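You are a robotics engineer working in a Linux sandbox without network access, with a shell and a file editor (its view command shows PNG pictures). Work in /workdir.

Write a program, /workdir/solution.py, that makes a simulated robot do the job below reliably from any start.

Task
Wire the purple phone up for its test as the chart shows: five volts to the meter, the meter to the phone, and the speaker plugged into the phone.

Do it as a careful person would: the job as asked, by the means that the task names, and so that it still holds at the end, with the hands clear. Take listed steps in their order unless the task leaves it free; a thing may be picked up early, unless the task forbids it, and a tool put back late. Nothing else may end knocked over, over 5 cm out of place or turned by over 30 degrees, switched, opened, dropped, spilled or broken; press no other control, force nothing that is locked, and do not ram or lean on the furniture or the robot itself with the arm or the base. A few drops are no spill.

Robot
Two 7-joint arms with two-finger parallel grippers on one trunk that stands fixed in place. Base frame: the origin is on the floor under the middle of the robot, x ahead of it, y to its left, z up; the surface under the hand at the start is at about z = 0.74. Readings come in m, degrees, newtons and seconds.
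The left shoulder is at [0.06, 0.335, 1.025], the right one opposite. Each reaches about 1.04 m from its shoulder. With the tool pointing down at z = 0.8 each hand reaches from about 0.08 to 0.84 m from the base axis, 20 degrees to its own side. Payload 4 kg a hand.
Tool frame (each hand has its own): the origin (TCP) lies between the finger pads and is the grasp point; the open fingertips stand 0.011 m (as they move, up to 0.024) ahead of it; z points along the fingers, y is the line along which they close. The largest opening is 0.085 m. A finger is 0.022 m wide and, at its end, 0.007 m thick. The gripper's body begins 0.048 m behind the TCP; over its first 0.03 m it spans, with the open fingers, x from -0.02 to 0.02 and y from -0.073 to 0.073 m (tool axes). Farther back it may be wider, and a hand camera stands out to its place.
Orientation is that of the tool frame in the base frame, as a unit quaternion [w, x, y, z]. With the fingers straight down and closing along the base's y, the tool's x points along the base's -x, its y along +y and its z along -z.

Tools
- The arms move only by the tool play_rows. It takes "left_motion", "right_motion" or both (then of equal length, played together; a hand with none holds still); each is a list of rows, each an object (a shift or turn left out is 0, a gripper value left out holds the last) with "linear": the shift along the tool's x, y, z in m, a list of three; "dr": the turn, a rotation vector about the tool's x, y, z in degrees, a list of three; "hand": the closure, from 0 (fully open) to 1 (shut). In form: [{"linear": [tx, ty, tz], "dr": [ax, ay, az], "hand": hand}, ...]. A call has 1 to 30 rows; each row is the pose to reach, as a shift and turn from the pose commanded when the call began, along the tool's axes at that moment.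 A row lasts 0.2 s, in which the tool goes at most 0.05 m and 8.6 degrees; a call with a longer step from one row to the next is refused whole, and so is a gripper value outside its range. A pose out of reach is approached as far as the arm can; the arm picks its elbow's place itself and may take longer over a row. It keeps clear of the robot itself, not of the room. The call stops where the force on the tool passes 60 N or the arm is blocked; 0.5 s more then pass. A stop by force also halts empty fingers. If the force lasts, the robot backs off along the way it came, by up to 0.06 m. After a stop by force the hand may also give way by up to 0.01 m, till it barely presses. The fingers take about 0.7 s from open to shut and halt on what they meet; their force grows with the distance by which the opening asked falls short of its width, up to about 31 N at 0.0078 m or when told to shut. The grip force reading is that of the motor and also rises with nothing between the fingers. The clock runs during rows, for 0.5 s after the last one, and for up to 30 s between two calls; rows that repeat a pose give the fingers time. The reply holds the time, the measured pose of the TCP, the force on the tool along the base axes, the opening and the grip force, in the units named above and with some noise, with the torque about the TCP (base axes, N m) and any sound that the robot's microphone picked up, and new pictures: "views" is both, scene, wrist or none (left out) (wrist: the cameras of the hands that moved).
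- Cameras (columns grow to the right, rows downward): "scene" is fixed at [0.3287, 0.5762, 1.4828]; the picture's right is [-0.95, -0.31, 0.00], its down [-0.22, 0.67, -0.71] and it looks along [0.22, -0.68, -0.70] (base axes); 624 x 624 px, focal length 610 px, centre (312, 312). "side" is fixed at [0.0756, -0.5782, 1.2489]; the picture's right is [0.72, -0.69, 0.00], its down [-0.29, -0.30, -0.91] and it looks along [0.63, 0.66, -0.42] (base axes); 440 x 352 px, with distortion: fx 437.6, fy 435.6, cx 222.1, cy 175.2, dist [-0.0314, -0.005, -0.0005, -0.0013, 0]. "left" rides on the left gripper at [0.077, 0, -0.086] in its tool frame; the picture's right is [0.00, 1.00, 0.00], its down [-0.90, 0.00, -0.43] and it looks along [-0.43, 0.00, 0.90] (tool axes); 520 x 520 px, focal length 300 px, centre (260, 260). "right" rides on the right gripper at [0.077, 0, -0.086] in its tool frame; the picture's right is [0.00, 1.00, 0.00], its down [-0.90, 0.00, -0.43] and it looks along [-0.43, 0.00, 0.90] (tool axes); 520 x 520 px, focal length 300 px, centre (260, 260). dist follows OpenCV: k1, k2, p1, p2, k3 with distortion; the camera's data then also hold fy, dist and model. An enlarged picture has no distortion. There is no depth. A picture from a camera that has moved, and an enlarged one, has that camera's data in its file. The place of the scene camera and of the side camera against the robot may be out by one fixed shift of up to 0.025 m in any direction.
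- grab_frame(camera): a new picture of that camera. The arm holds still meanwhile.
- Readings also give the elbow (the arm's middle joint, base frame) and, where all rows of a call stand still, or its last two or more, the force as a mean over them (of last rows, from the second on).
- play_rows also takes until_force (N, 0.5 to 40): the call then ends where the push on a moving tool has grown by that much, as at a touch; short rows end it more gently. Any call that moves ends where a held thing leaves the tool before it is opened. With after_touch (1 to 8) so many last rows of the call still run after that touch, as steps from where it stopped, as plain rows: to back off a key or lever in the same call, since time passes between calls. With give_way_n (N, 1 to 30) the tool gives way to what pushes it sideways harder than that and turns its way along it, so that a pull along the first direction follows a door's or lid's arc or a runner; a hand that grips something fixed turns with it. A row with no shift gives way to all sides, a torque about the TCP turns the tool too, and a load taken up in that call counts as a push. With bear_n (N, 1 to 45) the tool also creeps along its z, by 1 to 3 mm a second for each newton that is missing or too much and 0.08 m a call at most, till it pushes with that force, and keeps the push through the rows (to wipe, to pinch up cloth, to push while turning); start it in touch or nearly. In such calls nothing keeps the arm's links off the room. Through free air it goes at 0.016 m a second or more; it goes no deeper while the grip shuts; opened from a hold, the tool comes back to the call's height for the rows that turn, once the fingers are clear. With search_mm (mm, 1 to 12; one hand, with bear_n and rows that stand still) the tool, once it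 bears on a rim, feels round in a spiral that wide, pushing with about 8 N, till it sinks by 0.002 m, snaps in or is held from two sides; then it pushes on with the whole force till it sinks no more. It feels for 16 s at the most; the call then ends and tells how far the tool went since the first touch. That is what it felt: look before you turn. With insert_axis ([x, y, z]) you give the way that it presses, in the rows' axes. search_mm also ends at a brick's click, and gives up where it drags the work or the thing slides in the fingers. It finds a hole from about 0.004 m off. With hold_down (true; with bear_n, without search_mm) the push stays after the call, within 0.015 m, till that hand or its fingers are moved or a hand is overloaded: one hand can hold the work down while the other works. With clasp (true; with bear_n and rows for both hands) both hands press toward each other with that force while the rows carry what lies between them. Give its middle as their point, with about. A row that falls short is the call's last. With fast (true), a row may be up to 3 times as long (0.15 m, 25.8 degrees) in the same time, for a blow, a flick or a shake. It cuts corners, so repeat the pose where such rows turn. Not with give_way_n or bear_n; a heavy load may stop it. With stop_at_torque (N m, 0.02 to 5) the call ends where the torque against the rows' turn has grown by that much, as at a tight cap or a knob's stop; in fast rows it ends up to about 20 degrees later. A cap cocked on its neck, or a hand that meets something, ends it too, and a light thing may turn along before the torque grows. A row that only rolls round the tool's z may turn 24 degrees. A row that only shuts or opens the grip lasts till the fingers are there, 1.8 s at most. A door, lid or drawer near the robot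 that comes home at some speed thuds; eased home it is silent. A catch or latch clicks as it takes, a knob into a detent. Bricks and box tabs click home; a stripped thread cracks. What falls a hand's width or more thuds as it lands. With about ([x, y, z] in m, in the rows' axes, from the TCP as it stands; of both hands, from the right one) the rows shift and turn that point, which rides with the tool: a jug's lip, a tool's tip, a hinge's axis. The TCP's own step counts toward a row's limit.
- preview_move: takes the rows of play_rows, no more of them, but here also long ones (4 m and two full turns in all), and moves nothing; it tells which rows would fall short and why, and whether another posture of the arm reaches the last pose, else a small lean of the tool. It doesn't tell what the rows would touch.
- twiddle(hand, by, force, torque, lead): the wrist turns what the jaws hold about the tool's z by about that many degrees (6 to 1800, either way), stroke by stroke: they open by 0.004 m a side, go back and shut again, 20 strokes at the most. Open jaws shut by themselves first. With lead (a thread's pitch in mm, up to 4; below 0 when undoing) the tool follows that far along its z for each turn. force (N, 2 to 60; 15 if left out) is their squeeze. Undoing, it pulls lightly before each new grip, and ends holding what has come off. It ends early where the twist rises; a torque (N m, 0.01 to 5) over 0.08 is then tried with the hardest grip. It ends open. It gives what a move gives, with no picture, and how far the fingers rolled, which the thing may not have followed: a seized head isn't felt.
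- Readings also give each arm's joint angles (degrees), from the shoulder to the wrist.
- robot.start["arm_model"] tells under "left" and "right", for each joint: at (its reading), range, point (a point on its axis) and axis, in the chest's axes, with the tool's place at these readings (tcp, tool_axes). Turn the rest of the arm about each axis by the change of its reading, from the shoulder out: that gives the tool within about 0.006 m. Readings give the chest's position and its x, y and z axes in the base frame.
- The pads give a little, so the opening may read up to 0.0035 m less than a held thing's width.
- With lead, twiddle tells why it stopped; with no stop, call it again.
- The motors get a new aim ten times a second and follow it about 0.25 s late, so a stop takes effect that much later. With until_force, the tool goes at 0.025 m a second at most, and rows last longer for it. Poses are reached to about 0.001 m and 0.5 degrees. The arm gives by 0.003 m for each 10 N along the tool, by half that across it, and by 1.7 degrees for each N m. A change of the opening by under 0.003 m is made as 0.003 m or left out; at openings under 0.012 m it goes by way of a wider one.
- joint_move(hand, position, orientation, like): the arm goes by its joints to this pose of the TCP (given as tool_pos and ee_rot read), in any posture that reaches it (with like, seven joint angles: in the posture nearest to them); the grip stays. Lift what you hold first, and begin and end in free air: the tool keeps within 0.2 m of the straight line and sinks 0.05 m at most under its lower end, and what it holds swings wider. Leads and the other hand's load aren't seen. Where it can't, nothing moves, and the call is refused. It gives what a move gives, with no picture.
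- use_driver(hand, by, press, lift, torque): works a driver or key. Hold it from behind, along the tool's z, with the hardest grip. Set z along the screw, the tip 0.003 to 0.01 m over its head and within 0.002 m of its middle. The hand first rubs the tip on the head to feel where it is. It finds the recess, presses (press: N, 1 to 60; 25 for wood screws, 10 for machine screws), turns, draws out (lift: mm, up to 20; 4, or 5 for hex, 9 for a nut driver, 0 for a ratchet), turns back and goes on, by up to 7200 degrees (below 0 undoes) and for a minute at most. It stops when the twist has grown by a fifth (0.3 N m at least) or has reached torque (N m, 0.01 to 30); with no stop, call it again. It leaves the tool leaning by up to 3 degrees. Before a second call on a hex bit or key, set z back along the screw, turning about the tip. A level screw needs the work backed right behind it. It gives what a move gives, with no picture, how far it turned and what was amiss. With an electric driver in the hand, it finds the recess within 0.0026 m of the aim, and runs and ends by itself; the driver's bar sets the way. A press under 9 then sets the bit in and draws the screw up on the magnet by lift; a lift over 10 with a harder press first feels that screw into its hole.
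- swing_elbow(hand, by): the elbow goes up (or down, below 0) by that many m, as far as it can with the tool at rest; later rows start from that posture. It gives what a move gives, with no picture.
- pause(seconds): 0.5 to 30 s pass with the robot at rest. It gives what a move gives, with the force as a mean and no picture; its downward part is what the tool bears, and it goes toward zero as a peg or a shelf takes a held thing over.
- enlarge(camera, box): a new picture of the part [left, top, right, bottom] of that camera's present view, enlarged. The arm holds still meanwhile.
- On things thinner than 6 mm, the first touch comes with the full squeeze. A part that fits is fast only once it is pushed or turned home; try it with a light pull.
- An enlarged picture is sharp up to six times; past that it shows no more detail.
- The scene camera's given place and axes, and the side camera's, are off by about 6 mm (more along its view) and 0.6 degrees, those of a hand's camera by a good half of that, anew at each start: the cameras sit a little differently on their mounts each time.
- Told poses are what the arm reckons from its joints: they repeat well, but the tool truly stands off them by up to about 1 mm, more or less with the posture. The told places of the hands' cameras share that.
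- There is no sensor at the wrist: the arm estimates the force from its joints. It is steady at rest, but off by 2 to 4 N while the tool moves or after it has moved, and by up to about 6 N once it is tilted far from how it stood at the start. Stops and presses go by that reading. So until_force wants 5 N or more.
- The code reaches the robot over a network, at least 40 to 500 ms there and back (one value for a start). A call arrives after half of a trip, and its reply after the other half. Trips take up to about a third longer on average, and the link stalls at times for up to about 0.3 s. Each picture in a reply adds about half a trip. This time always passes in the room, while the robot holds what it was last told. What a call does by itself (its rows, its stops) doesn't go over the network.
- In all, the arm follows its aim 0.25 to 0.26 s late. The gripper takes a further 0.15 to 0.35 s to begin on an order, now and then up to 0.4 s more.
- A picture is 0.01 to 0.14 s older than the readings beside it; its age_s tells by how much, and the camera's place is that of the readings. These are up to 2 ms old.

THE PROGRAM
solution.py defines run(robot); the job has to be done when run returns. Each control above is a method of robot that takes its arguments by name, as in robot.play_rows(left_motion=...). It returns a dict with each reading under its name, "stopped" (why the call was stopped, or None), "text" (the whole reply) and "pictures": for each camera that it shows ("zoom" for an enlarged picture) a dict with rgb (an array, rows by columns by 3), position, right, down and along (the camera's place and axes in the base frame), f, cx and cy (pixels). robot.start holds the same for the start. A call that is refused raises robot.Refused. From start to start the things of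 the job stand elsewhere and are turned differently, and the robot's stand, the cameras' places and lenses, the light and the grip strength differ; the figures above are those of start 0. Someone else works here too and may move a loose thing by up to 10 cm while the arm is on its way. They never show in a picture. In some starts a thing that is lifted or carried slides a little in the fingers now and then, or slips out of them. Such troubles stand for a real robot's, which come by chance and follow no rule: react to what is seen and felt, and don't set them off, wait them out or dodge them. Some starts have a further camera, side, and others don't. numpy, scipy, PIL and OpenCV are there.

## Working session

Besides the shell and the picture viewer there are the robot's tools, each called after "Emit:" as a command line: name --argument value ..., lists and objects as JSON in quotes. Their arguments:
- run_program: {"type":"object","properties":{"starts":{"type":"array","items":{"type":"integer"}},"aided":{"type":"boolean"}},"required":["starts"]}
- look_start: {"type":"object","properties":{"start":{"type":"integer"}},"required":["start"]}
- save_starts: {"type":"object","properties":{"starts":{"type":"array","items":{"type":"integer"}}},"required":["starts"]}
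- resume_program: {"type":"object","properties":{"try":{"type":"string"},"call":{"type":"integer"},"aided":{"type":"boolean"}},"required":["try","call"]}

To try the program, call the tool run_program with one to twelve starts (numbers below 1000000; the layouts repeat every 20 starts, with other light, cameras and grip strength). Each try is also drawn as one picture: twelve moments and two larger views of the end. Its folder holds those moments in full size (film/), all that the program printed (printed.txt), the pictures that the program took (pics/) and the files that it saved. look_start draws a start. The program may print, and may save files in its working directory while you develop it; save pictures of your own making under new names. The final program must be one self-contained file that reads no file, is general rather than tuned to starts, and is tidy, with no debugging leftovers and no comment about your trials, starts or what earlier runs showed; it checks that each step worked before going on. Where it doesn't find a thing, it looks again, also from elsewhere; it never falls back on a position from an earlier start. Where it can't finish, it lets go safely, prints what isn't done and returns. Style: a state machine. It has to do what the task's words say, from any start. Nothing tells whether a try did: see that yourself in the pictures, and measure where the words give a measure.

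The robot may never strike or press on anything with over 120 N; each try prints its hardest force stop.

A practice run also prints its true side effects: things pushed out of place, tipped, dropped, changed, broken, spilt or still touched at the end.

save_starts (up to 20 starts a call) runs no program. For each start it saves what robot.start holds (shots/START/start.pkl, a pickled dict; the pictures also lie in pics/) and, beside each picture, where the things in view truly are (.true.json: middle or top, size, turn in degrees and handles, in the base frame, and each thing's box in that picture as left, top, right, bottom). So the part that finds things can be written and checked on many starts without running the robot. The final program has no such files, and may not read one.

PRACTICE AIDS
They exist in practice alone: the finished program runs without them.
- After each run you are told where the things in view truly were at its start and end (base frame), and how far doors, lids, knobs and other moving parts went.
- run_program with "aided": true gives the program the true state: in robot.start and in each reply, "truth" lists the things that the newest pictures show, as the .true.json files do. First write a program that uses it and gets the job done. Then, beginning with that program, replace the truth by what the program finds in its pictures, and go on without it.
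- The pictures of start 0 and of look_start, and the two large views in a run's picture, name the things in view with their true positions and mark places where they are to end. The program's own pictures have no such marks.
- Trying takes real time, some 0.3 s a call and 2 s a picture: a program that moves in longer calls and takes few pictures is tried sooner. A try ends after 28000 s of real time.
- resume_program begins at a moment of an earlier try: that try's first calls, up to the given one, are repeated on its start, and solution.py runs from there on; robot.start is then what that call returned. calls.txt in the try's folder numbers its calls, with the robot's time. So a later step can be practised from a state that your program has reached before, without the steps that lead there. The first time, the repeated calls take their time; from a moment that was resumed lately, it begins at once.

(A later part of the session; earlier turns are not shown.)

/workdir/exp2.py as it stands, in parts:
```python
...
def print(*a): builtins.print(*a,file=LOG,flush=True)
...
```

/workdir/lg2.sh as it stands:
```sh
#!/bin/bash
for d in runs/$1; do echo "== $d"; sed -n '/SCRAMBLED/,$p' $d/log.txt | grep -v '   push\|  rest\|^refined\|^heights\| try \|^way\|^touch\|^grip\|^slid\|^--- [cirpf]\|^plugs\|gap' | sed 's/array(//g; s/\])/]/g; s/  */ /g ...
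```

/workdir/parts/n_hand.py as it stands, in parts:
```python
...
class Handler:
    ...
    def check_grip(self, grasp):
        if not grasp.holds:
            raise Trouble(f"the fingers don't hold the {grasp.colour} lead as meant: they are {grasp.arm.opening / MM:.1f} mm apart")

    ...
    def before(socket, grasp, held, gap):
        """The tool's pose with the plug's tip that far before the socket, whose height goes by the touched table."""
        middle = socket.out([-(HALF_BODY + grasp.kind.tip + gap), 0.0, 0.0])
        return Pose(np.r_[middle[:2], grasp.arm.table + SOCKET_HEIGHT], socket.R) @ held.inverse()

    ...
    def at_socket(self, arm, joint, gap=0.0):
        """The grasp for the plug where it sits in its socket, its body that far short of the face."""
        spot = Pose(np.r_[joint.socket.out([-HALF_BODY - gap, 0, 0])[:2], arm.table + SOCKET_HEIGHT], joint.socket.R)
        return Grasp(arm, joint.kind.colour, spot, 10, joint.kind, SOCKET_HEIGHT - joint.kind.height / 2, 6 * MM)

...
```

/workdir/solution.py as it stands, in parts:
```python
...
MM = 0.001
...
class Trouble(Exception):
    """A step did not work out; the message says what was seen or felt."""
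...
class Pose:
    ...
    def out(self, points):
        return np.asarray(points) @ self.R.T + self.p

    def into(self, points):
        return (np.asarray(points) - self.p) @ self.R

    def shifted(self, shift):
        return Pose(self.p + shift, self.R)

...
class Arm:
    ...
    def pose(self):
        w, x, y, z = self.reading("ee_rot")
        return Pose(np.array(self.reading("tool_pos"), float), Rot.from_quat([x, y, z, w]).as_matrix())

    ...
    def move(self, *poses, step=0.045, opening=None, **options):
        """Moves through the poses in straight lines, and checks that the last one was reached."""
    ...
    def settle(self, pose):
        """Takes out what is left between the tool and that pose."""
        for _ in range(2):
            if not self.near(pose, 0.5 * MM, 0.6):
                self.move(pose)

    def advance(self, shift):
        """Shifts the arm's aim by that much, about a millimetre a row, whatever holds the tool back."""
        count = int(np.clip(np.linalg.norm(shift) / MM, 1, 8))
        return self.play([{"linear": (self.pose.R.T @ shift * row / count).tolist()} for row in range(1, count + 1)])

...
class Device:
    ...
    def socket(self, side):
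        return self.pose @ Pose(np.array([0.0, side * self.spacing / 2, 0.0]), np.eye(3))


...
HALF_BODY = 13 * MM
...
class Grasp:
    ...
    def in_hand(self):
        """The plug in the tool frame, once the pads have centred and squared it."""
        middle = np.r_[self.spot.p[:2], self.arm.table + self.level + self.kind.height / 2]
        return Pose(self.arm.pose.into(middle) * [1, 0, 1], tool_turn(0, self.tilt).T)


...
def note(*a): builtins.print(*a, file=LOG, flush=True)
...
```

```bash
cd /workdir && cat parts/j_course.py parts/k_grasp.py parts/m_cell.py
```

```text
# ---------------------------------------------------------------- the leads as the chart has them

@dataclass(eq=False)
class Joint:
    """One plug-and-socket connection of the chart."""
    name: str
    kind: Kind
    socket: Pose
    made: bool = False
    doubts: int = 0


class Lead:
    """A lead with the joints at its two ends, the left one first."""

    def __init__(self, bench, left, right):
        self.bench, self.joints, self.colour = bench, [left, right], left.kind.colour
        self.length = 0.345 if self.colour == "green" else 0.32
        self.ys = np.array([bench.pose.into(joint.socket.p)[1] for joint in self.joints])
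        self.radius = np.ptp(self.ys) / 2
        self.tried = []

    @property
    def free(self):
        """For each end, whether it is still to be plugged in."""
        return np.array([not joint.made for joint in self.joints])

    @property
    def relays(self):
        return len(self.tried)

    def outside_loop(self, points):
        """How far those points lie outside the loop in which the lead stands out from its sockets once it is wired."""
        x, y, _ = np.moveaxis(self.bench.pose.into(points), -1, 0)
        return np.hypot(np.minimum(x + (self.length - np.pi * self.radius) / 2, 0), y - self.ys.mean()) - self.radius

    def course(self, end, start, straight, radius, bend):
        """Points 2 mm apart, from left to right, along a U that has that end at start and runs straight out from it."""
        angle = np.clip((np.arange(0, self.length, 2 * MM) - straight) / radius, 0, bend)
        steps = 2 * MM * np.column_stack([-np.cos(angle), (2 * end - 1) * np.sin(angle), 0 * angle])
        return self.bench.pose.out(np.r_[start, 0.0] + steps.cumsum(0))[::1 - 2 * end]

    def courses(self):
        """The ways in which the lead can lie with its free plugs clear of the devices; a single free end splays outward."""
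        if self.free.all():
            return [self.course(0, (-depth, self.ys[0] + shift), (self.length - np.pi * self.radius) / 2, self.radius, np.pi)
                    for depth in (0.07, 0.09, 0.11) for shift in np.arange(-0.03, 0.065, 0.01)]
        end = self.free.argmin()
        courses = [self.course(end, (0.0, self.ys[end]), self.length - 0.06 - radius * bend, radius, bend)
                   for radius in np.arange(0.034, 0.06, 0.005) for bend in np.radians(np.arange(115, 190, 10))]
        return [course for course in courses if -0.18 < self.bench.pose.into(self.plug_ends(course))[:, 0].max() < -0.08]

    def detour(self, course):
        """How far the course's free ends lie from a handy place before their sockets."""
        x, y, _ = self.bench.pose.into(course[[0, -1]]).T
        return (0.8 * np.abs(x + 0.09) + np.abs(y - self.ys))[self.free].mean()

    def alike(self, line, other):
        """Whether two lines have their free ends at about the same places."""
        return np.linalg.norm((line[[0, -1]] - other[[0, -1]])[self.free], axis=1).max() < 0.02

    def seen(self, plan):
        """The lead's line in the plan, from its left end to its right one."""
        line = plan.trace(self.colour)
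        if len(line) < 14:
            return line
        if self.free.all():
            backward = np.cross(line[:-1] - line[0], np.diff(line, axis=0))[:, 2].sum() < 0
        else:
            fixed = self.free.argmin()
            has_plug = plan.room(line[[5, -6]], plan.thick(self.colour)) < 2 * MM
            backward = (np.linalg.norm(line[[0, -1]] - self.joints[fixed].socket.p, axis=1) + 0.1 * has_plug).argmin() != fixed
        return line[::-1] if backward else line

    def leeway(self, joint, ends):
        """How far the lead's other end keeps to its own side of that joint's socket, so that the lead won't cross itself."""
        left, right = self.bench.pose.into(ends)[:, 1]
        return self.ys[0] - right if joint is self.joints[0] else left - self.ys[1]

    def tips(self, plan, line):
        """The mask of the metal tips at that line's free ends."""
        mask = np.zeros_like(plan.seen)
        for joint, end in zip(self.joints, (line, line[::-1])):
            if not joint.made and len(line) >= 14:
                mask |= plan.stroke(end[0], end[0] + unit(end[0] - end[10]) * joint.kind.tip, 0.55 * joint.kind.width)
        return mask

    def plug_ends(self, line):
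        """The stretches of such a line that its free plugs take up."""
        return np.concatenate([end for end, free in zip((line[:14], line[-14:]), self.free) if free])


def line_pose(line, index, way):
    """The pose at that point of a line, heading along it (way 1) or back (way -1)."""
    return Pose(line[index], turn(yaw_of(way * (line[index + 4] - line[index - 4]))))


# ---------------------------------------------------------------- where to take hold

HOVER = 50 * MM


@dataclass
class Grasp:
    """A way to take a plug or a piece of cable that lies along spot's x axis, its underside level above the table."""
    arm: Arm
    colour: str
    spot: Pose
    tilt: float
    kind: Kind = None
    level: float = 0.0
    slack: float = 10 * MM

    @property
    def width(self):
        return self.kind.width if self.kind else CABLE

    @property
    def opening(self):
        return self.width + self.slack

    @property
    def holds(self):
        return max(self.width - 3 * MM, 1.2 * MM) < self.arm.opening < self.width + 1.5 * MM

    def tool(self, lift=0.0):
        """The tool's pose with the pads' rear corners that far above the thing's underside."""
        facing = tool_turn(self.spot.yaw, self.tilt)
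        corner = self.spot.p - heading(self.spot.yaw) * (HALF_BODY + 0.5 * MM if self.kind else PAD_HALF_WIDTH)
        corner[2] = self.arm.table + self.level + lift
        return Pose(corner - facing @ [PAD_HALF_WIDTH, 0.0, fingertip(self.width)], facing)

    def strip(self, across):
        return self.spot.out(grid(np.arange(-15, 12, 2) * MM, np.ravel(across), [0.0]).reshape(-1, 3))

    def room(self, plan, others, wired):
        """How far the fingers keep from their own lead and the others, and the closed fingertips from the wired ones."""
        fingers = self.strip(np.outer((-1, 1), self.opening / 2 + np.linspace(0, 8 * MM, 5)))
        gap = self.strip(np.linspace(-0.5, 0.5, 11) * self.opening)
        return min(plan.room(fingers, others | plan.masks[self.colour]).min(), plan.room(gap, others).min(),
                   *(lead.outside_loop(self.strip([-9 * MM, 9 * MM])).min() for lead in wired))

    def in_hand(self):
        """The plug in the tool frame, once the pads have centred and squared it."""
        middle = np.r_[self.spot.p[:2], self.arm.table + self.level + self.kind.height / 2]
        return Pose(self.arm.pose.into(middle) * [1, 0, 1], tool_turn(0, self.tilt).T)


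def follow_cable(plan, colour, spot):
    """The pose of the piece of cable that lies at about that spot, or None."""
    local = spot.into(plan.points[plan.masks[colour]])[:, :2]
    local = local[(np.abs(local) < 11 * MM).all(1)]
    for reach in (8 * MM, 4 * MM, 3 * MM):
        if len(local) * plan.pixel ** 2 < 40 * MM ** 2 or np.ptp(local[:, 0]) < 18 * MM:
            return None
        curve = np.polyfit(local[:, 0], local[:, 1], 2)
        local = local[np.abs(np.polyval(curve, local[:, 0]) - local[:, 1]) < reach]
    return spot.nudged([0, np.polyval(curve, [-9 * MM, 0, 9 * MM]).mean() / MM, 0, 0, 0, np.degrees(np.arctan(curve[1]))])


# ---------------------------------------------------------------- both arms at the bench

class Cell:
    """Moves the arms about the bench, one at a time, and finds the devices."""

    SWIVEL = 45.0
    SAFE_HEIGHT = 0.16
    ACROSS = 0.21

    def __init__(self, robot):
        self.link = Link(robot)
        self.left, self.right = self.arms = [Arm(self.link, name) for name in ("left", "right")]
        self.supply = Device("supply", ("barrel", "barrel"), 48 * MM)
        self.meter = Device("meter", ("barrel", "wide"), 48 * MM)
        self.phone = Device("phone", ("narrow", "jack"), 30 * MM)
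        self.bench = None
        self.aimed = set()

    @property
    def table(self):
        return self.bench.pose.p[2] if self.bench else NOMINAL_TABLE

    def arms_for(self, point):
        """Both arms, the one on that point's side first."""
        return self.arms if self.bench.pose.into(point)[1] > -0.08 else self.arms[::-1]

    def reach(self, arm, *poses):
        """The fewest degrees that any joint keeps from its limit at those poses; -1 if out of reach."""
        if any(abs(tool_yaw(pose)) > 160 or -arm.model.side * pose.p[1] > self.ACROSS for pose in poses):
            return -1.0
        solutions = [arm.model.solve(pose, self.SWIVEL) for pose in poses]
        return min(-1.0 if joints is None else arm.model.margin(joints) for joints in solutions)

    def take_posture(self, arm, pose):
        joints = arm.model.solve(pose, self.SWIVEL)
        if joints is None:
            raise Trouble(f"the {arm.name} arm has no posture for its aim")
        arm.take_posture(pose, joints)

    def travel(self, arm, goal, opening=None):
        """Takes the empty hand to goal, over the devices where they are in the way."""
        start, widest = arm.pose, max(arm.opening, opening or 0.0)
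        line = [start.towards(goal, share) for share in np.linspace(0, 1, 9)]
        lowest = min(start.p[2], goal.p[2]) - self.table
        if lowest >= self.SAFE_HEIGHT - 5 * MM or (self.bench and lowest > 0.075 and
                                                   all(self.bench.clearance(pose, widest) > 0.012 for pose in line)):
            arm.move(goal, opening=opening)
            return
        above = [pose.shifted(UP * max(self.table + self.SAFE_HEIGHT - pose.p[2], 0.0)) for pose in (start, goal)]
        if opening is not None and opening > arm.opening + 3 * MM:
            arm.move(above[0])
            above = above[1:]
        arm.move(*above, goal, opening=opening)

    def park(self, arm):
        pose = Pose(np.array([0.32, arm.model.side * 0.50, 1.05]), tool_turn(-10 * arm.model.side, 10))
        if np.linalg.norm(arm.pose.p - pose.p) > 0.02:
            self.travel(arm, pose, FULL_OPENING)

    def use(self, arm):
        """Gets the other arm out of this one's way."""
        self.park(self.right if arm is self.left else self.left)
        return arm

    def calibrate(self, arm):
        for turned in (0, 25, -25):
            if turned:
                arm.move(Pose(arm.pose.p, tool_turn(turned, 0)), opening=FULL_OPENING)
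            pads = [PadPicture(arm.look(arm.pose.out([0.008, side * 0.046, -0.008]), 0.05), side) for side in (-1, 1)]
            mount = fit_mount(pads, arm.told_mount)
            if mount:
                arm.mount = mount
                return
        print(f"The {arm.name} camera is used as told: its pads weren't seen clearly.")

    def find_row(self):
        """Rough poses of the supply, the meter and the phone."""
        views = []
        for x, y, tilt in ((0.40, 0.18, 20), (0.34, 0.22, 10), (0.46, 0.15, 30)):
            for arm in self.arms:
                self.travel(arm, Pose(np.array([x, arm.model.side * y, 1.05]), tool_turn(0, tilt)), FULL_OPENING)
                views.append(arm.look())
            supply, phone, speaker = (find_device(views, colour, NOMINAL_TABLE + SOCKET_HEIGHT)
                                      for colour in ("blue", "purple", "teal"))
            if supply is not None and phone is not None:
                yaw = yaw_of(supply - (phone - 0.014 * heading(0) if speaker is None else speaker)) - 90
                supply, phone = supply - 0.043 * heading(yaw), phone - 0.056 * heading(yaw)
                return [Pose(point, turn(yaw)) for point in (supply, (supply + phone) / 2, phone)]
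        raise Trouble("the supply and the phone weren't both seen")

    def measure(self, arm, device, guess):
        """Finds the device's sockets, and returns the pictures that showed them."""
        for swing, tilt, distance, span in ((20, 22, 0.21, 0.15), (14, 30, 0.23, 0.19), (26, 15, 0.24, 0.24)):
            views = []
            for side in (1, -1):
                self.travel(arm, arm.aim(guess.p, guess.yaw + side * swing, tilt, distance))
                views.append(arm.look(guess.p, span))
            device.pose = locate_face(views, device, guess)
            if device.pose and arm not in self.aimed:
                self.travel(arm, arm.aim(device.pose.p, guess.yaw, 20, 0.38))
                arm.mount = fit_camera_turn(arm, views + [arm.look(device.pose.p, 0.13)], device)
                self.aimed.add(arm)
                device.pose = locate_face(views, device, device.pose)
            if device.pose:
                return views
        raise Trouble(f"the sockets of the {device.name} weren't found")

    def picture(self, arm, point, span):
        """An enlarged picture, taken again while the bench is washed out in it."""
        views = []
        for _ in range(5):
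            views.append(arm.look(point, span))
            if bench_colour(views[-1]).min() < 228:
                break
        return min(views, key=lambda view: bench_colour(view).min())

    def survey(self, arm, shift):
        """A plan of all the leads, seen from above the middle of the bench."""
        facing = tool_turn(self.bench.yaw, 0)
        poses = [Pose(self.bench.at(x, shift - 0.04, z) - facing @ arm.mount.p, facing)
                 for x, z in ((-0.20, 0.42), (-0.21, 0.39), (-0.23, 0.36))]
        pose = next((pose for pose in poses if self.reach(arm, pose) > 5), poses[-1])
        self.travel(self.use(arm), pose, FULL_OPENING)
        if abs(arm.model.swivel(arm.model.forward(arm.joints)[1])[0] - self.SWIVEL) > 20:
            note('swivel', arm.model.swivel(arm.model.forward(arm.joints)[1])[0])
            self.take_posture(arm, pose)
        return Plan(self.bench, [self.picture(arm, self.bench.at(-0.135, y), 0.38) for y in (0.085, -0.17)], 0.7 * MM)
```

```bash
cd /workdir && cat parts/n_hand.py parts/o_plan.py
```

```text
# ---------------------------------------------------------------- handling

class Handler:
    """Takes up plugs and cables, carries them, and pushes plugs home."""

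    HARDEST_PUSH = 46.0

    def __init__(self, cell):
        self.cell, self.bench = cell, cell.bench
        self.back = -heading(self.bench.yaw)
        self.holding = None

    def ease(self, grasp, *goals):
        """The joints' margin in degrees from that grasp through those poses; below zero if the hand can't go there."""
        way = [grasp.tool(lift) for lift in (0.0, 0.025, HOVER, 0.08, 0.12)]
        if any(self.bench.clearance(pose, grasp.opening) < 2.5 * MM for pose in way):
            return -1.0
        return self.cell.reach(grasp.arm, way[0], grasp.tool(self.cell.SAFE_HEIGHT), way[0].towards(goals[0], 0.5), *goals) - 6.0

    def look_again(self, grasp):
        """From just above, corrects the grasp to where its thing now lies."""
        height = 0.9 * grasp.kind.height if grasp.kind else CABLE / 2
        for _ in range(2):
            plan = Plan(self.bench, [self.cell.picture(grasp.arm, grasp.spot.p, 0.085)], 0.35 * MM, grasp.spot.p, height)
            if grasp.kind:
                spots = [plug.pose for plug in find_plugs(plan, grasp.colour) if plug.kind == grasp.kind and plug.score > 0.55]
            else:
                spots = [follow_cable(plan, grasp.colour, grasp.spot)]
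            for spot in spots:
                if spot and np.linalg.norm(spot.p - grasp.spot.p) < 10 * MM and abs(wrap(spot.yaw - grasp.spot.yaw)) < 25:
                    note('refined', (grasp.spot.into(spot.p) / MM).round(1), round(wrap(spot.yaw - grasp.spot.yaw)))
                    grasp.spot = spot
                    return
        raise Trouble(f"the {grasp.colour} lead isn't where it was seen")

    def touch_down(self, grasp):
        """Lowers the open fingers round the thing, and finds the table's height by touching it."""
        arm = grasp.arm
        arm.move(grasp.tool(17 * MM))
        arm.settle(grasp.tool(17 * MM))
        if arm.opening < grasp.opening - 3 * MM:
            arm.grip(grasp.opening)
        rows = arm.rows_through([grasp.tool(4 * MM)], 4 * MM)
        rows += arm.rows_through([grasp.tool(4 * MM), grasp.tool(-9 * MM)], MM)[-14:]
        touched = arm.play(rows, until_force=7)["stopped"]
        height = arm.pose.p[2] - grasp.tool().p[2]
        note('touch', round(height / MM, 2), bool(touched), arm.force)
        if not touched or height > 2.5 * MM:
            raise Trouble("the fingers didn't come down on the bare table")
        arm.table += height
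        arm.move(grasp.tool(0.7 * MM))

    def shut_on(self, grasp):
        self.holding = grasp
        grasp.arm.grip(0.0)
        note('grip', grasp.arm.opening, grasp.arm.reading('gripper_force'))
        self.check_grip(grasp)

    def check_grip(self, grasp):
        if not grasp.holds:
            raise Trouble(f"the fingers don't hold the {grasp.colour} lead as meant: they are {grasp.arm.opening / MM:.1f} mm apart")

    def take(self, grasp, wired):
        """Takes hold; beside a wired lead the fingers go down shut, and push it aside as they open."""
        arm = self.cell.use(grasp.arm)
        self.cell.travel(arm, grasp.tool(HOVER), grasp.opening)
        self.look_again(grasp)
        if self.bench.clearance(grasp.tool(), grasp.opening) < MM:
            raise Trouble(f"the {grasp.colour} lead lies too near a device")
        if any(lead.outside_loop(grasp.strip([0.0])).min() < grasp.opening / 2 + 14 * MM for lead in wired):
            arm.grip(2 * MM)
        self.touch_down(grasp)
        self.shut_on(grasp)

    def let_go(self, arm):
        arm.grip(max(arm.opening + 6 * MM, 13 * MM))
        self.holding = None
        arm.move(arm.pose.nudged([0, 0, -30, 0, 0, 0]), step=0.015)

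    def lay(self, grasp, lifting, laying):
        """Lifts the held cable, stopping if it catches, and lays it down elsewhere."""
        grasp.arm.move(*lifting, step=0.02, until_force=14)
        grasp.arm.move(laying[0], step=0.025)
        self.check_grip(grasp)
        grasp.arm.move(*laying[1:], step=0.015)
        self.let_go(grasp.arm)

    def put_down(self, grasp, place=None):
        """Lays what is held on the table: at place, or else where it is, clear of the devices."""
        arm, grasp = grasp.arm, replace(grasp, level=0.0)
        if arm.pose.p[2] > grasp.tool(15 * MM).p[2]:
            clear = arm.pose.shifted(self.back * np.clip(self.bench.pose.into(arm.pose.p)[0] + 0.08, 0.0, 0.07))
            above = clear if place is None else Pose(np.r_[place[:2], clear.p[2]], clear.R)
            arm.move(clear, above, step=0.015)
            down = above.shifted(UP * (grasp.tool(2 * MM).p[2] - above.p[2]))
            arm.play(arm.rows_through([down], 0.008), until_force=7)
        self.let_go(arm)

    @staticmethod
    def before(socket, grasp, held, gap):
        """The tool's pose with the plug's tip that far before the socket, whose height goes by the touched table."""
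        middle = socket.out([-(HALF_BODY + grasp.kind.tip + gap), 0.0, 0.0])
        return Pose(np.r_[middle[:2], grasp.arm.table + SOCKET_HEIGHT], socket.R) @ held.inverse()

    def bring(self, grasp, held, socket, run_up, wired):
        """Draws the plug clear, carries it to its socket, and returns how far ahead of held it shows there, or None."""
        arm, tip = grasp.arm, grasp.spot.out([HALF_BODY + grasp.kind.tip, 0.0, 0.0])
        hooked = np.clip(0.015 - min((lead.outside_loop(tip) for lead in wired), default=1.0), 0.0, 0.035)
        start = arm.pose.shifted(-1.3 * hooked * grasp.spot.R[:, 0])
        staging = self.before(socket, grasp, held, run_up).shifted(UP * 0.02)
        away = self.back * np.clip(self.bench.pose.into(start.p)[0] + 0.06, 0.0, 0.04)
        arm.move(start.shifted(UP * 0.008), start.shifted(away + UP * (staging.p[2] - start.p[2])), staging,
                 self.before(socket, grasp, held, 0.02), self.before(socket, grasp, held, 7 * MM), step=0.02)
        self.check_grip(grasp)
        return self.offset(arm, arm.pose @ held, grasp.kind)

    def offset(self, arm, plug, kind):
        return front_offset(arm.look(plug.out([4 * MM, 0, 4 * MM]), 0.075), plug, kind)

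    def push(self, grasp, held, socket):
        """Pushes along the socket's axis and takes the load off again; returns whether it snapped, and the tip's depth."""
        arm, axis, tip = grasp.arm, socket.R[:, 0], grasp.kind.tip
        start, unloaded, asked = arm.pose, arm.force, 0.0
        while True:
            reply = arm.advance(3 * MM * axis)
            asked += 3 * MM
            force = (unloaded - arm.force) @ axis
            depth = socket.into((arm.pose @ held).out([HALF_BODY + tip, 0, 0]))[0]
            snapped = "snap" in reply["text"]
            note('   push', round(asked / MM), round(force, 1), (socket.into((arm.pose @ held).out([HALF_BODY + tip, 0, 0])) / MM).round(1), snapped)
            limit = self.HARDEST_PUSH if depth > 1.5 * MM else 18.0
            if snapped or reply["stopped"] or force > limit or depth > tip + 2.5 * MM or asked > 0.04:
                break
        if not reply["stopped"]:
            if snapped:
                arm.advance(1.5 * MM * axis)
                asked += 1.5 * MM
            snapped |= "snap" in arm.advance(((arm.pose.p - start.p) @ axis - asked - 0.5 * MM) * axis)["text"]
        note('   rest', (socket.into((arm.pose @ held).out([HALF_BODY, 0, 0])) / MM).round(1), (socket.R.T @ (arm.force - unloaded)).round(1))
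        return snapped, depth

    def plug_in(self, grasp, held, socket):
        """Pushes the plug in, trying beside the aim while the tip meets the face; returns whether it snapped."""
        arm = grasp.arm
        for side, up in ((0, 0), (0, 2.5), (0, -2.5), (2.5, 0), (-2.5, 0)):
            ready = self.before(socket, grasp, held, 3 * MM).shifted(socket.R @ [0, side * MM, up * MM])
            arm.move(ready, step=0.01)
            arm.settle(ready)
            snapped, depth = self.push(grasp, held, socket)
            self.check_grip(grasp)
            if snapped or depth > 1.5 * MM:
                return snapped
            arm.advance(self.back * (depth + 4 * MM))
        raise Trouble(f"the {grasp.kind.name} plug didn't find its socket")

    def at_socket(self, arm, joint, gap=0.0):
        """The grasp for the plug where it sits in its socket, its body that far short of the face."""
        spot = Pose(np.r_[joint.socket.out([-HALF_BODY - gap, 0, 0])[:2], arm.table + SOCKET_HEIGHT], joint.socket.R)
        return Grasp(arm, joint.kind.colour, spot, 10, joint.kind, SOCKET_HEIGHT - joint.kind.height / 2, 6 * MM)

    def gap_at(self, arm, joint):
        """How far the plug's body shows short of the face, or None where no plug shows there."""
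        offset = self.offset(arm, self.at_socket(arm, joint).spot, joint.kind)
        note('   gap', joint.kind.name, offset and round(-offset / MM, 1))
        return None if offset is None else -offset

    def take_at_socket(self, arm, joint, gap):
        """Takes hold of a plug that sits in its socket."""
        grasp = self.at_socket(arm, joint, gap)
        self.cell.travel(arm, grasp.tool(0.03), grasp.opening)
        arm.move(grasp.tool(0.7 * MM), step=0.008, until_force=10)
        self.shut_on(grasp)
        return grasp


# ---------------------------------------------------------------- choosing the next step

class Planner:
    """Chooses, from one plan of the table, which plug to take or which lead to lay elsewhere first."""

    def __init__(self, handler, leads, plan, failed):
        self.handler, self.bench, self.leads, self.plan, self.failed = handler, handler.bench, leads, plan, failed
        self.wired = [lead for lead in leads if not lead.free.any()]
        self.lines = {lead: lead.seen(plan) for lead in leads if lead.free.any()}
        self.masks = {lead: plan.masks[lead.colour] | lead.tips(plan, line) for lead, line in self.lines.items()}

    def others(self, lead):
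        """The mask of the other leads that lie on the table."""
        return np.any([mask & (other is not lead) for other, mask in self.masks.items()], axis=0)

    def failures(self, spot):
        """How often taking hold at that spot has gone wrong."""
        return sum(np.linalg.norm(spot.p - place) < 12 * MM for place in self.failed)

    def covered(self, lead, by):
        """The length over which the lead runs under the other one."""
        return sample(self.plan.masks[by.colour].astype(float), self.plan.cell(self.lines[lead])).sum() * 2 * MM

    def near(self, lead):
        """The lead itself, and the unwired ones that lie near it or on its course."""
        places = np.concatenate([self.lines[lead], self.best_course(lead)[0]])
        return [lead] + [other for other, mask in self.masks.items()
                         if other is not lead and self.plan.room(places, mask).min() < 0.025]

    def best_course(self, lead, shunned=()):
        """Where to lay the lead so that it has the most room, not with its ends as in a shunned line; and that room."""
        earlier, courses = self.leads[:self.leads.index(lead)], np.array(lead.courses())
        rooms = np.minimum(self.plan.room(courses, self.others(lead)), 0.028)
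        plugs = np.array([min(lead.plug_ends(room).min(), 1.0,
                              *(other.outside_loop(lead.plug_ends(course)).min() - 0.008 for other in earlier))
                          for course, room in zip(courses, rooms)])
        costs = [0.05 * lead.detour(course) + 0.04 * sum(lead.alike(course, line) for line in shunned) for course in courses]
        best = (plugs + rooms.min(1) + rooms.mean(1) - costs).argmax()
        return courses[best], min(plugs[best], rooms[best].min())

    def worth_moving(self, leads):
        """Those leads, with the ones first that have a free course to go to and don't lie on it yet."""
        def drawback(lead):
            course, room = self.best_course(lead)
            return (room < 6 * MM) + lead.alike(course, self.lines[lead]) + 0.4 * lead.relays

        return sorted((lead for lead in leads if len(self.lines[lead]) >= 50), key=drawback)

    def in_the_way(self, lead):
        """The leads to lay elsewhere before this one is wired, the likeliest first."""
        for later in self.leads[self.leads.index(lead) + 1:]:
            if not lead.free.all() or len(self.lines[later]) < 50 or lead.relays + later.relays >= 5:
                continue
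            under, over = self.covered(lead, later), self.covered(later, lead)
            blocked = lead.outside_loop(later.plug_ends(self.lines[later])).min() < 0.016
            note('way', lead.colour, later.colour, round(under / MM, 1), round(over / MM, 1), blocked)
            if blocked or under > max(over, 1.5 * MM):
                return self.worth_moving([lead, later] if over > max(under, 1.5 * MM) else [later, lead])
        return []

    def relay(self, lead):
        """A grasp on the lead's cable, a new course for it, the way to lift it and the way to lay it there; or None."""
        line, others = self.lines[lead], self.others(lead)
        course = self.best_course(lead, [line, *lead.tried])[0]
        if lead.free.all():
            places = [(index, index * len(course) // len(line)) for index in range(26, len(line) - 26, 3)]
            places.sort(key=lambda place: abs(place[0] - len(line) / 2))
        else:
            places = [(index, index) if lead.free[0] else (len(line) - index, len(course) - index)
                      for index in range(26, min(len(line) - 26, 85), 3)]
        for index, target in places:
            options = []
            for way, tilt, arm in itertools.product((1, -1), (0, 20), self.handler.cell.arms):
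                grasp = Grasp(arm, lead.colour, line_pose(line, index, way), tilt)
                if not self.failures(grasp.spot) and grasp.room(self.plan, others, self.wired) > 2.5 * MM:
                    laying = self.laying(lead, replace(grasp, spot=line_pose(course, target, way)), course, target)
                    ease = min(self.handler.ease(grasp, laying[0], laying[-1]), 25) - 0.2 * tilt
                    options.append((ease, arm.model.side * grasp.spot.p[1], grasp, laying))
            ease, _, grasp, laying = max(options, key=lambda option: option[:2], default=(-1, 0, None, None))
            if ease > 0:
                note('relay', lead.colour, index, len(line), grasp.arm.name, grasp.tilt, round(ease), *((self.bench.pose.into(p.p)[:2] / MM).round() for p in (grasp.spot, laying[-1])), round(tool_yaw(grasp.tool())), round(tool_yaw(laying[-1])), 'ends', *(self.bench.pose.into(course[[0, -1]][lead.free])[:, :2] / MM).round())
                return grasp, course, self.lifting(lead, grasp, index, laying[0].p[2]), laying
        return None

    def lifting(self, lead, grasp, index, top):
        """The hand's way out from the devices and the wired leads, and up till the free ends hang."""
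        start, line = grasp.tool(), self.lines[lead]
        ends = lead.plug_ends(line)
        under_loop = any(other.outside_loop(ends).min() < 0 for other in self.wired)
        away = np.clip(self.bench.pose.into(ends)[:, 0].max() + (0.12 if under_loop else 0.04), 0.0, 0.08)
        if not lead.free.all():
            anchor, tether = lead.joints[lead.free.argmin()].socket.p, 2 * MM * (len(line) - index if lead.free[0] else index)
            while away > 0 and np.linalg.norm(grasp.spot.p + away * self.handler.back - anchor) > 0.92 * tether:
                away = max(away - 5 * MM, 0.0)
        out = start.shifted(away * self.handler.back + UP * 0.015)
        return [out, out.shifted(UP * (top - out.p[2]))]

    @staticmethod
    def laying(lead, goal, course, target):
        """The hand's way down to goal, drawn along the course so that the hanging ends settle on it."""
        ends = [end for end, free in zip((course[target::-1], course[target:]), lead.free) if free]
        longest = max(len(end) for end in ends)
        ends = [end for end in ends if len(end) > 0.55 * longest]
        way = []
        for share in (1.0, 0.7, 0.4, 0.15, 0.0):
            over = np.mean([end[min(int(0.95 * share * longest), len(end) - 1)] for end in ends], axis=0)
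            way.append(goal.tool(2 * MM).shifted(over - course[target] + UP * share * longest * 2 * MM))
        return [way[0].shifted(UP * 0.025)] + way

    def pairs(self, lead):
        """The lead's free joints, each with a plug that shows for it, in the order in which to try them."""
        plugs = [plug for plug in find_plugs(self.plan, lead.colour) if plug.score > 0.55 and self.failures(plug.pose) < 2]
        note('plugs', [(p.kind.name, round(p.score, 2), (self.bench.pose.into(p.pose.p)[:2] / MM).round(), round(wrap(p.pose.yaw - self.bench.yaw))) for p in plugs])
        pairs = [(joint, plug) for joint in lead.joints for plug in plugs if plug.kind == joint.kind and not joint.made]
        if not lead.free.all() or len(self.lines[lead]) < 50:
            return pairs
        ends = self.lines[lead][[0, -1]]
        if lead.joints[0].kind == lead.joints[1].kind:
            pairs = [(joint, plug) for joint, plug in pairs[::-1]
                     if joint is lead.joints[np.linalg.norm(ends - plug.pose.p, axis=1).argmin()]]
        pairs = [pair for pair in pairs if lead.leeway(pair[0], ends) > 0 or lead.relays >= 2]
        return sorted(pairs, key=lambda pair: -min(lead.leeway(pair[0], ends), 0.04))

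    def plug(self, lead):
        """A grasp on one of the lead's plugs that can be brought to its socket, with that joint, or None."""
        for (joint, plug), slack, tilt in itertools.product(self.pairs(lead), (9 * MM, 5.5 * MM), (10, 18)):
            for arm in self.handler.cell.arms_for(joint.socket.p):
                grasp = Grasp(arm, lead.colour, plug.pose, tilt, plug.kind, slack=slack)
                goal = joint.socket @ plug.pose.inverse() @ grasp.tool()
                note('  try', joint.name, arm.name, tilt, round(slack / MM), round(grasp.room(self.plan, self.others(lead), self.wired) / MM, 1), round(self.handler.ease(grasp, goal)))
                if grasp.room(self.plan, self.others(lead), self.wired) > MM and self.handler.ease(grasp, goal) > 0:
                    return grasp, joint
        return None

    def free_place(self, joint):
        """A place on the table before that socket with room to lay its plug down."""
        lead = next(lead for lead in self.leads if joint in lead.joints)
        places = np.array([joint.socket.out([x, y, 0.0]) for x in (-0.08, -0.10) for y in (0.0, -0.015, 0.015, -0.03, 0.03)])
        rooms = [self.plan.room(places, self.others(lead)), *(other.outside_loop(places) for other in self.wired if other is not lead)]
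        return places[np.minimum(np.min(rooms, axis=0), 0.028).argmax()]
```

```bash
cd /workdir && cat parts/p_job.py; ./lg2.sh '022_start8[18]'; grep -n -B8 -A4 short runs/022_start81/log.txt | cut -c1-220
```

```text
# ---------------------------------------------------------------- the job

class Job:
    """The state machine: each state is a method that returns the next one."""

    MAX_SETBACKS = 25
    MAX_MISSES = 9
    MAX_RELAYS = 10

    def __init__(self, robot):
        self.cell = Cell(robot)
        self.leads, self.failed = [], []
        self.setbacks = self.misses = 0
        self.handler = self.planner = self.lead = self.joint = self.grasp = self.held = self.ways = None

    def run(self):
        state = self.prepare
        while state:
            note('---', state.__name__, self.cell.link.reply['time_s'])
            try:
                state = state()
            except (Trouble, ArithmeticError, LookupError, ValueError, cv2.error) as trouble:
                print(f"Setback: {trouble}.")
                note('SETBACK', trouble)
                self.setbacks += 1
                self.misses += 1
                state = self.recover if self.setbacks <= self.MAX_SETBACKS + 3 else self.report

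    def prepare(self):
        for arm in self.cell.arms:
            self.cell.take_posture(arm, Pose(np.array([0.40, arm.model.side * 0.18, 1.05]), tool_turn(0, 20)))
            self.cell.calibrate(arm)
        return self.find_sockets

    def find_sockets(self):
        cell = self.cell
        supply, meter, phone = cell.find_row()
        cell.measure(cell.use(cell.right), cell.phone, phone)
        views = cell.measure(cell.use(cell.left), cell.supply, supply)
        cell.measure(cell.left, cell.meter, meter)
        note('heights', [round(d.pose.p[2] / MM, 1) for d in (cell.supply, cell.meter, cell.phone)])
        five_volts = min((1, -1), key=lambda side: sum(label_width(view, cell.supply.socket(side)) for view in views))
        bench = cell.bench = Bench(cell.supply, cell.meter, cell.phone)
        bench.joints = [Joint("red lead to the supply's 5 V", BARREL, cell.supply.socket(five_volts)),
                        Joint("red lead to the meter's IN", BARREL, cell.meter.socket(1)),
                        Joint("white lead to the meter's OUT", WIDE, cell.meter.socket(-1)),
                        Joint("white lead to the phone's USB", NARROW, cell.phone.socket(1)),
                        Joint("speaker's lead to the phone's jack", JACK, cell.phone.socket(-1))]
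        ends = bench.joints + [Joint("speaker's own end", JACK, bench.speaker, made=True)]
        self.leads = [Lead(bench, left, right) for left, right in zip(ends[::2], ends[1::2])]
        for arm in cell.arms:
            arm.table = bench.pose.p[2]
        self.handler, self.misses = Handler(cell), 0
        return self.survey

    def survey(self):
        """Looks at the table, from elsewhere after each miss, and chooses the next step."""
        lead = next((lead for lead in self.leads if lead.free.any()), None)
        if lead is None:
            return self.inspect
        arm = self.cell.arms_for(lead.joints[0].socket.p)[self.misses // 2 % 2]
        plan = self.cell.survey(arm, (0.0, 0.05, -0.05)[self.misses % 3])
        self.planner = Planner(self.handler, self.leads, plan, self.failed)
        snapshot(self)
        if any(self.choose_relay(one) for one in self.planner.in_the_way(lead)):
            return self.relay
        choice = self.planner.plug(lead)
        if choice:
            self.lead, (self.grasp, self.joint) = lead, choice
            return self.pick
        if any(self.choose_relay(one) for one in self.planner.worth_moving(self.planner.near(lead))):
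            return self.relay
        self.failed.clear()
        raise Trouble(f"no way to take the {lead.colour} lead was seen")

    def choose_relay(self, lead):
        choice = lead.relays < self.MAX_RELAYS and self.planner.relay(lead)
        if choice:
            self.joint, (self.grasp, course, *self.ways) = None, choice
            lead.tried.append(course)
        return bool(choice)

    def take(self):
        """Takes the chosen grasp; its spot counts as failed until the fingers hold."""
        self.failed.append(self.grasp.spot.p)
        self.handler.take(self.grasp, self.planner.wired)
        self.failed.clear()

    def relay(self):
        self.take()
        self.handler.lay(self.grasp, *self.ways)
        return self.survey

    def pick(self):
        self.take()
        self.held = self.grasp.in_hand()
        peek(self, 'taken')
        return self.carry

    def carry(self):
        run_up = 0.10 if self.lead.free.all() else 0.035
        slid = self.handler.bring(self.grasp, self.held, self.joint.socket, run_up, self.planner.wired)
        note('slid', slid and round(slid / MM, 1))
        peek(self, 'carried')
        if slid is not None and slid < 5 * MM:
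            self.held = self.held.nudged([0.7 * slid / MM, 0, 0, 0, 0, 0])
            return self.insert
        self.joint.doubts += 1
        if self.joint.doubts % 2:
            raise Trouble(f"the {self.grasp.kind.name} plug doesn't sit in the fingers as it was taken")
        return self.insert

    def insert(self):
        arm = self.grasp.arm
        snapped = self.handler.plug_in(self.grasp, self.held, self.joint.socket)
        peek(self, 'pressed')
        self.handler.let_go(arm)
        peek(self, 'released')
        self.confirm(arm, self.joint, snapped)
        self.misses = 0
        return self.survey

    def confirm(self, arm, joint, snapped):
        """Counts the joint as made if its plug has snapped in and shows at the face; else pushes it again first."""
        self.joint, joint.made = joint, False
        for attempt in range(3):
            gap = self.handler.gap_at(arm, joint)
            if gap is not None and gap < (3.5 * MM if snapped else 1.5 * MM) and (snapped or attempt):
                break
            grasp = self.handler.take_at_socket(arm, joint, np.clip(gap or 0.0, 0.0, joint.kind.tip))
            snapped |= self.handler.push(grasp, grasp.in_hand(), joint.socket)[0]
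            if attempt == 2 and not snapped:
                raise Trouble(f"the {joint.name} doesn't go home")
            self.handler.let_go(arm)
        joint.made = True

    def inspect(self):
        for joint in self.cell.bench.joints:
            arm = self.cell.use(self.cell.arms_for(joint.socket.p)[0])
            self.cell.travel(arm, self.handler.at_socket(arm, joint).tool(0.03), 0.03)
            self.confirm(arm, joint, True)
        return self.finish

    def recover(self):
        """Lays down what is held and frees the hands; then goes on, or gives up."""
        if self.handler:
            grasp, self.handler.holding = self.handler.holding, None
            if grasp and grasp.arm.opening > 1.2 * MM:
                self.handler.put_down(grasp, self.joint and self.planner.free_place(self.joint))
            for arm in self.cell.arms:
                if arm.opening < 0.02 and arm.reading("gripper_force") > 5:
                    self.handler.let_go(arm)
        if self.setbacks > self.MAX_SETBACKS or self.misses > self.MAX_MISSES:
            return self.finish
        return self.survey if self.handler else self.prepare

    def finish(self):
        for arm in self.cell.arms:
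            self.cell.park(arm)
        return self.report

    def report(self):
        undone = [joint.name for joint in self.cell.bench.joints if not joint.made] if self.handler else ["any of the wiring"]
        print("Not done: " + "; ".join(undone) + "." if undone else "All five plugs are home.")


def run(robot):
    Job(robot).run()
== runs/022_start81
SCRAMBLED 132.2 relay white 83 166 left 0 25 [-197 -85] [-220 -79] 129 92 ends [-92 -24] [ -92 -132] @179.2 @223.9 @263.3 @304.6 short [ 6.137 0.529 -1.168] 0.734604339936353 [-1.4 -0.3 0.5] [ 3.6 56.1 -55.9 93.1 63 58. SETBACK the right arm fell short of its aim @353.8 @404.8 @446.8 
== runs/022_start88
SCRAMBLED 174.6 relay red 62 159 left 20 21 [-160 19] [-198 85] 32 36 ends [-72 106] [-72 14] @221.7 relay white 86 169 left 0 23 [-252 71] [-240 -71] 60 83 ends [-112 -14] [-112 -122] @259.6 @302.5 @342.6 relay green 26 172 right 0 25 [-138 -162] [-150 -178] 7 4 ends [-100 -164] @378.5 @429.3 @476.5 @517.2 
99-slid -0.2
100---- insert 330.5
101-   push 3 3.7 [-0.6  0.3 -0.8] False
102-   push 6 7.0 [ 0.5  0.5 -0.5] False
103-   push 9 11.3 [ 0.5  0.5 -0.6] False
104-   push 12 16.3 [ 0.5  0.6 -0.5] False
105-   push 15 22.0 [ 0.5  0.4 -0.6] False
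106-   rest [-3.  -0.1 -0.5] [1.5 0.3 0.8]
107:short [ 6.137  0.529 -1.168] 0.734604339936353 [-1.4 -0.3  0.5] [  3.6  56.1 -55.9  93.1  63.   58.7  99.8]
108:SETBACK the right arm fell short of its aim
109---- recover 346.3
110---- survey_scramble 353.8
111-plugs [('narrow', 0.94, array([ -70., -135.]), -12)]
112-  try white lead to the phone's USB right 10 9 4.9 38
```

```bash
cd /workdir && cp -r parts parts_v3 && cat ed.py && python3 - <<'EOF'
from ed import *
f='parts/n_hand.py'
s=open(f).read()
a=s.index('    def push(self, grasp, held, socket):')
b=s.index('    def at_socket(')
new='''    @staticmethod
    def depth(grasp, held, socket):
        """How far the held plug's tip is past the socket's mouth."""
        return socket.into((grasp.arm.pose @ held).out([HALF_BODY + grasp.kind.tip, 0.0, 0.0]))[0]

    def push(self, grasp, held, socket):
        """Pushes along the socket's axis and takes the load off again; returns whether the plug snapped in."""
        arm, axis = grasp.arm, socket.R[:, 0]
        start, unloaded, asked = arm.pose, arm.force, 0.0
        while True:
            reply = arm.advance(3 * MM * axis)
            asked += 3 * MM
            force, depth = (unloaded - arm.force) @ axis, self.depth(grasp, held, socket)
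            snapped = "snap" in reply["text"]
            note('   push', round(asked / MM), round(force, 1), (socket.into((arm.pose @ held).out([HALF_BODY + grasp.kind.tip, 0, 0])) / MM).round(1), snapped)
            limit = self.HARDEST_PUSH if depth > self.ENTERED else self.PUSH_ON_FACE
            if snapped or reply["stopped"] or force > limit or depth > grasp.kind.tip + 2.5 * MM or asked > 0.04:
                break
        if not reply["stopped"]:
            if snapped:
                arm.advance(1.5 * MM * axis)
                asked += 1.5 * MM
            snapped |= "snap" in arm.advance(((arm.pose.p - start.p) @ axis - asked - 0.5 * MM) * axis)["text"]
        note('   rest', (socket.into((arm.pose @ held).out([HALF_BODY, 0, 0])) / MM).round(1), (socket.R.T @ (arm.force - unloaded)).round(1))
        return snapped

    def plug_in(self, grasp, held, socket):
        """Pushes the plug in, trying beside the aim while the tip meets the face; returns whether it snapped."""
        arm = grasp.arm
        for side, up in ((0, 0), (0, 2.5), (0, -2.5), (2.5, 0), (-2.5, 0)):
            ready = self.before(socket, grasp, held, 3 * MM).shifted(socket.R @ [0, side * MM, up * MM])
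            arm.move(ready, step=0.01)
            arm.settle(ready)
            snapped = self.push(grasp, held, socket)
            self.check_grip(grasp)
            depth = self.depth(grasp, held, socket)
            if snapped or depth > self.ENTERED:
                return snapped or self.push(grasp, held, socket)
            arm.advance(self.back * (depth + 4 * MM))
        raise Trouble(f"the {grasp.kind.name} plug didn't find its socket")

'''
s=s[:a]+new+s[b:]
s=s.replace("    HARDEST_PUSH = 46.0\n","    HARDEST_PUSH = 46.0\n    PUSH_ON_FACE = 18.0\n    ENTERED = 1.5 * MM\n")
open(f,'w').write(s)
f='parts/p_job.py'
s=open(f).read()
s=s.replace("self.handler.push(grasp, grasp.in_hand(), joint.socket)[0]","self.handler.push(grasp, grasp.in_hand(), joint.socket)")
open(f,'w').write(s)
EOF
cat > fin.sh <<'EOF'
#!/bin/bash
# builds the final solution.py
cd /workdir; cat parts/*.py | grep -vE '^\s*(note|snapshot|peek)\(' > solution.py; python3 -c "import ast;ast.parse(open('solution.py').read())" && wc -l solution.py
EOF
chmod +x fin.sh; ./fin.sh; awk 'length>120{print NR": "length}' solution.py | wc -l; python3 -m pyflakes solution.py 2>&1 | head; grep -h -A1 '   push' runs/0{17,18,19,21,22}_*/log.txt | grep -B1 '  rest' | grep -A1 False | head -60
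```

```text
def sub(f,a,b):
    s=open('/workdir/parts/'+f).read(); assert s.count(a)==1,(f,a,s.count(a)); open('/workdir/parts/'+f,'w').write(s.replace(a,b))
def between(f,a,b,new):
    s=open('/workdir/parts/'+f).read(); i=s.index(a); j=s.index(b,i) if b else len(s); open('/workdir/parts/'+f,'w').write(s[:i]+new+s[j:])
1633 solution.py
23
python3.13: No module named pyflakes
   push 24 36.4 [ 1.4 -0.4 -1.6] False
   rest [-8.4  0.2 -1.5] [-2.5  0.5  2.1]
--
   push 39 34.5 [18.   0.3 -2.5] False
   rest [ 3.9  0.2 -2. ] [-3.2 -0.7 -3.9]
--
   push 30 35.1 [18.8  0.7 -3.2] False
   rest [ 4.5  0.5 -2.2] [-3.9 -0.6 -0.7]
--
   push 42 39.1 [16.2  0.6 -2.9] False
   rest [ 2.1  0.3 -2. ] [-2.3 -2.1 -0.2]
--
   push 27 34.2 [16.7  0.8 -3.1] False
   rest [ 2.6  0.6 -2.3] [-0.5 -0.6 -2.7]
--
   push 15 22.0 [ 0.5  0.4 -0.6] False
   rest [-3.  -0.1 -0.5] [1.5 0.3 0.8]grep: runs/017_*/log.txt: No such file or directory
```

```bash
cd /workdir && for f in parts/*.py; do grep -vE '^\s*(note|snapshot|peek)\(' $f | awk -v f=$f 'length>120{print f": "$0}'; done; python3 - <<'EOF'
import ast,re,collections
s=open('/workdir/solution.py').read()
t=ast.parse(s)
defs=set()
for n in ast.walk(t):
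    if isinstance(n,(ast.FunctionDef,ast.ClassDef)): defs.add(n.name)
    if isinstance(n,ast.Name) and isinstance(n.ctx,ast.Store): defs.add(n.id)
    if isinstance(n,ast.Attribute) and isinstance(n.ctx,ast.Store): defs.add(n.attr)
    if isinstance(n,ast.alias): defs.add(n.asname or n.name)
loads=collections.Counter()
for n in ast.walk(t):
    if isinstance(n,ast.Name) and isinstance(n.ctx,ast.Load): loads[n.id]+=1
    if isinstance(n,ast.Attribute) and isinstance(n.ctx,ast.Load): loads[n.attr]+=1
print([d for d in defs if not loads[d]])
for fn in ast.walk(t):
    if isinstance(fn,ast.FunctionDef):
        L={n.id for n in ast.walk(fn) if isinstance(n,ast.Name) and isinstance(n.ctx,ast.Load)}
        S={n.id for n in ast.walk(fn) if isinstance(n,ast.Name) and isinstance(n.ctx,ast.Store)}|{a.arg for a in fn.args.args}
        u=S-L-{'_','self'}
        if u: print(fn.name,u)
EOF
```

```text
parts/a_base.py:             jacobian = np.vstack([np.cross(axes, tool.p - points).T * 4, axes.T, (elbow - 0.6 * wrist) @ sideways * 1.3])
parts/e_sockets.py:     return cv2.morphologyEx(np.log(grey + 25), cv2.MORPH_TOPHAT, cv2.getStructuringElement(cv2.MORPH_ELLIPSE, (size, size)))
parts/g_leads.py:         ground = np.maximum(cv2.medianBlur(filled.clip(0, 255).astype(np.uint8), int(0.045 / self.pixel) | 1), 0.87 * usual)
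parts/g_leads.py:         white = np.maximum(lighter, np.minimum(1.3 * ridge - 0.1, 3 * lighter)).clip(0) + warmer.clip(0) * (light > 0.8 * usual)
parts/g_leads.py:             scores = sample(ridge, ahead(path[-1], angles[:, None] + swerves, range(1, 6))).mean(-1) - 0.5 * swerves ** 2
parts/j_course.py:         """The ways in which the lead can lie with its free plugs clear of the devices; a single free end splays outward."""
parts/j_course.py:             return [self.course(0, (-depth, self.ys[0] + shift), (self.length - np.pi * self.radius) / 2, self.radius, np.pi)
parts/j_course.py:         return [course for course in courses if -0.18 < self.bench.pose.into(self.plug_ends(course))[:, 0].max() < -0.08]
parts/j_course.py:             backward = (np.linalg.norm(line[[0, -1]] - self.joints[fixed].socket.p, axis=1) + 0.1 * has_plug).argmin() != fixed
parts/j_course.py:         """How far the lead's other end keeps to its own side of that joint's socket, so that the lead won't cross itself."""
parts/k_grasp.py:         """How far the fingers keep from their own lead and the others, and the closed fingertips from the wired ones."""
parts/k_grasp.py:     return spot.nudged([0, np.polyval(curve, [-9 * MM, 0, 9 * MM]).mean() / MM, 0, 0, 0, np.degrees(np.arctan(curve[1]))])
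parts/n_hand.py:         return self.cell.reach(grasp.arm, way[0], grasp.tool(self.cell.SAFE_HEIGHT), way[0].towards(goals[0], 0.5), *goals) - 6.0
parts/n_hand.py:             plan = Plan(self.bench, [self.cell.picture(grasp.arm, grasp.spot.p, 0.085)], 0.35 * MM, grasp.spot.p, height)
parts/n_hand.py:                 spots = [plug.pose for plug in find_plugs(plan, grasp.colour) if plug.kind == grasp.kind and plug.score > 0.55]
parts/n_hand.py:                 if spot and np.linalg.norm(spot.p - grasp.spot.p) < 10 * MM and abs(wrap(spot.yaw - grasp.spot.yaw)) < 25:
parts/n_hand.py:             raise Trouble(f"the fingers don't hold the {grasp.colour} lead as meant: they are {grasp.arm.opening / MM:.1f} mm apart")
parts/o_plan.py:         costs = [0.05 * lead.detour(course) + 0.04 * sum(lead.alike(course, line) for line in shunned) for course in courses]
parts/o_plan.py:             anchor, tether = lead.joints[lead.free.argmin()].socket.p, 2 * MM * (len(line) - index if lead.free[0] else index)
parts/o_plan.py:         plugs = [plug for plug in find_plugs(self.plan, lead.colour) if plug.score > 0.55 and self.failures(plug.pose) < 2]
parts/o_plan.py:         places = np.array([joint.socket.out([x, y, 0.0]) for x in (-0.08, -0.10) for y in (0.0, -0.015, 0.015, -0.03, 0.03)])
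parts/o_plan.py:         rooms = [self.plan.room(places, self.others(lead)), *(other.outside_loop(places) for other in self.wired if other is not lead)]
parts/p_job.py:         undone = [joint.name for joint in self.cell.bench.joints if not joint.made] if self.handler else ["any of the wiring"]
['_', '__matmul__', '__init__']
```

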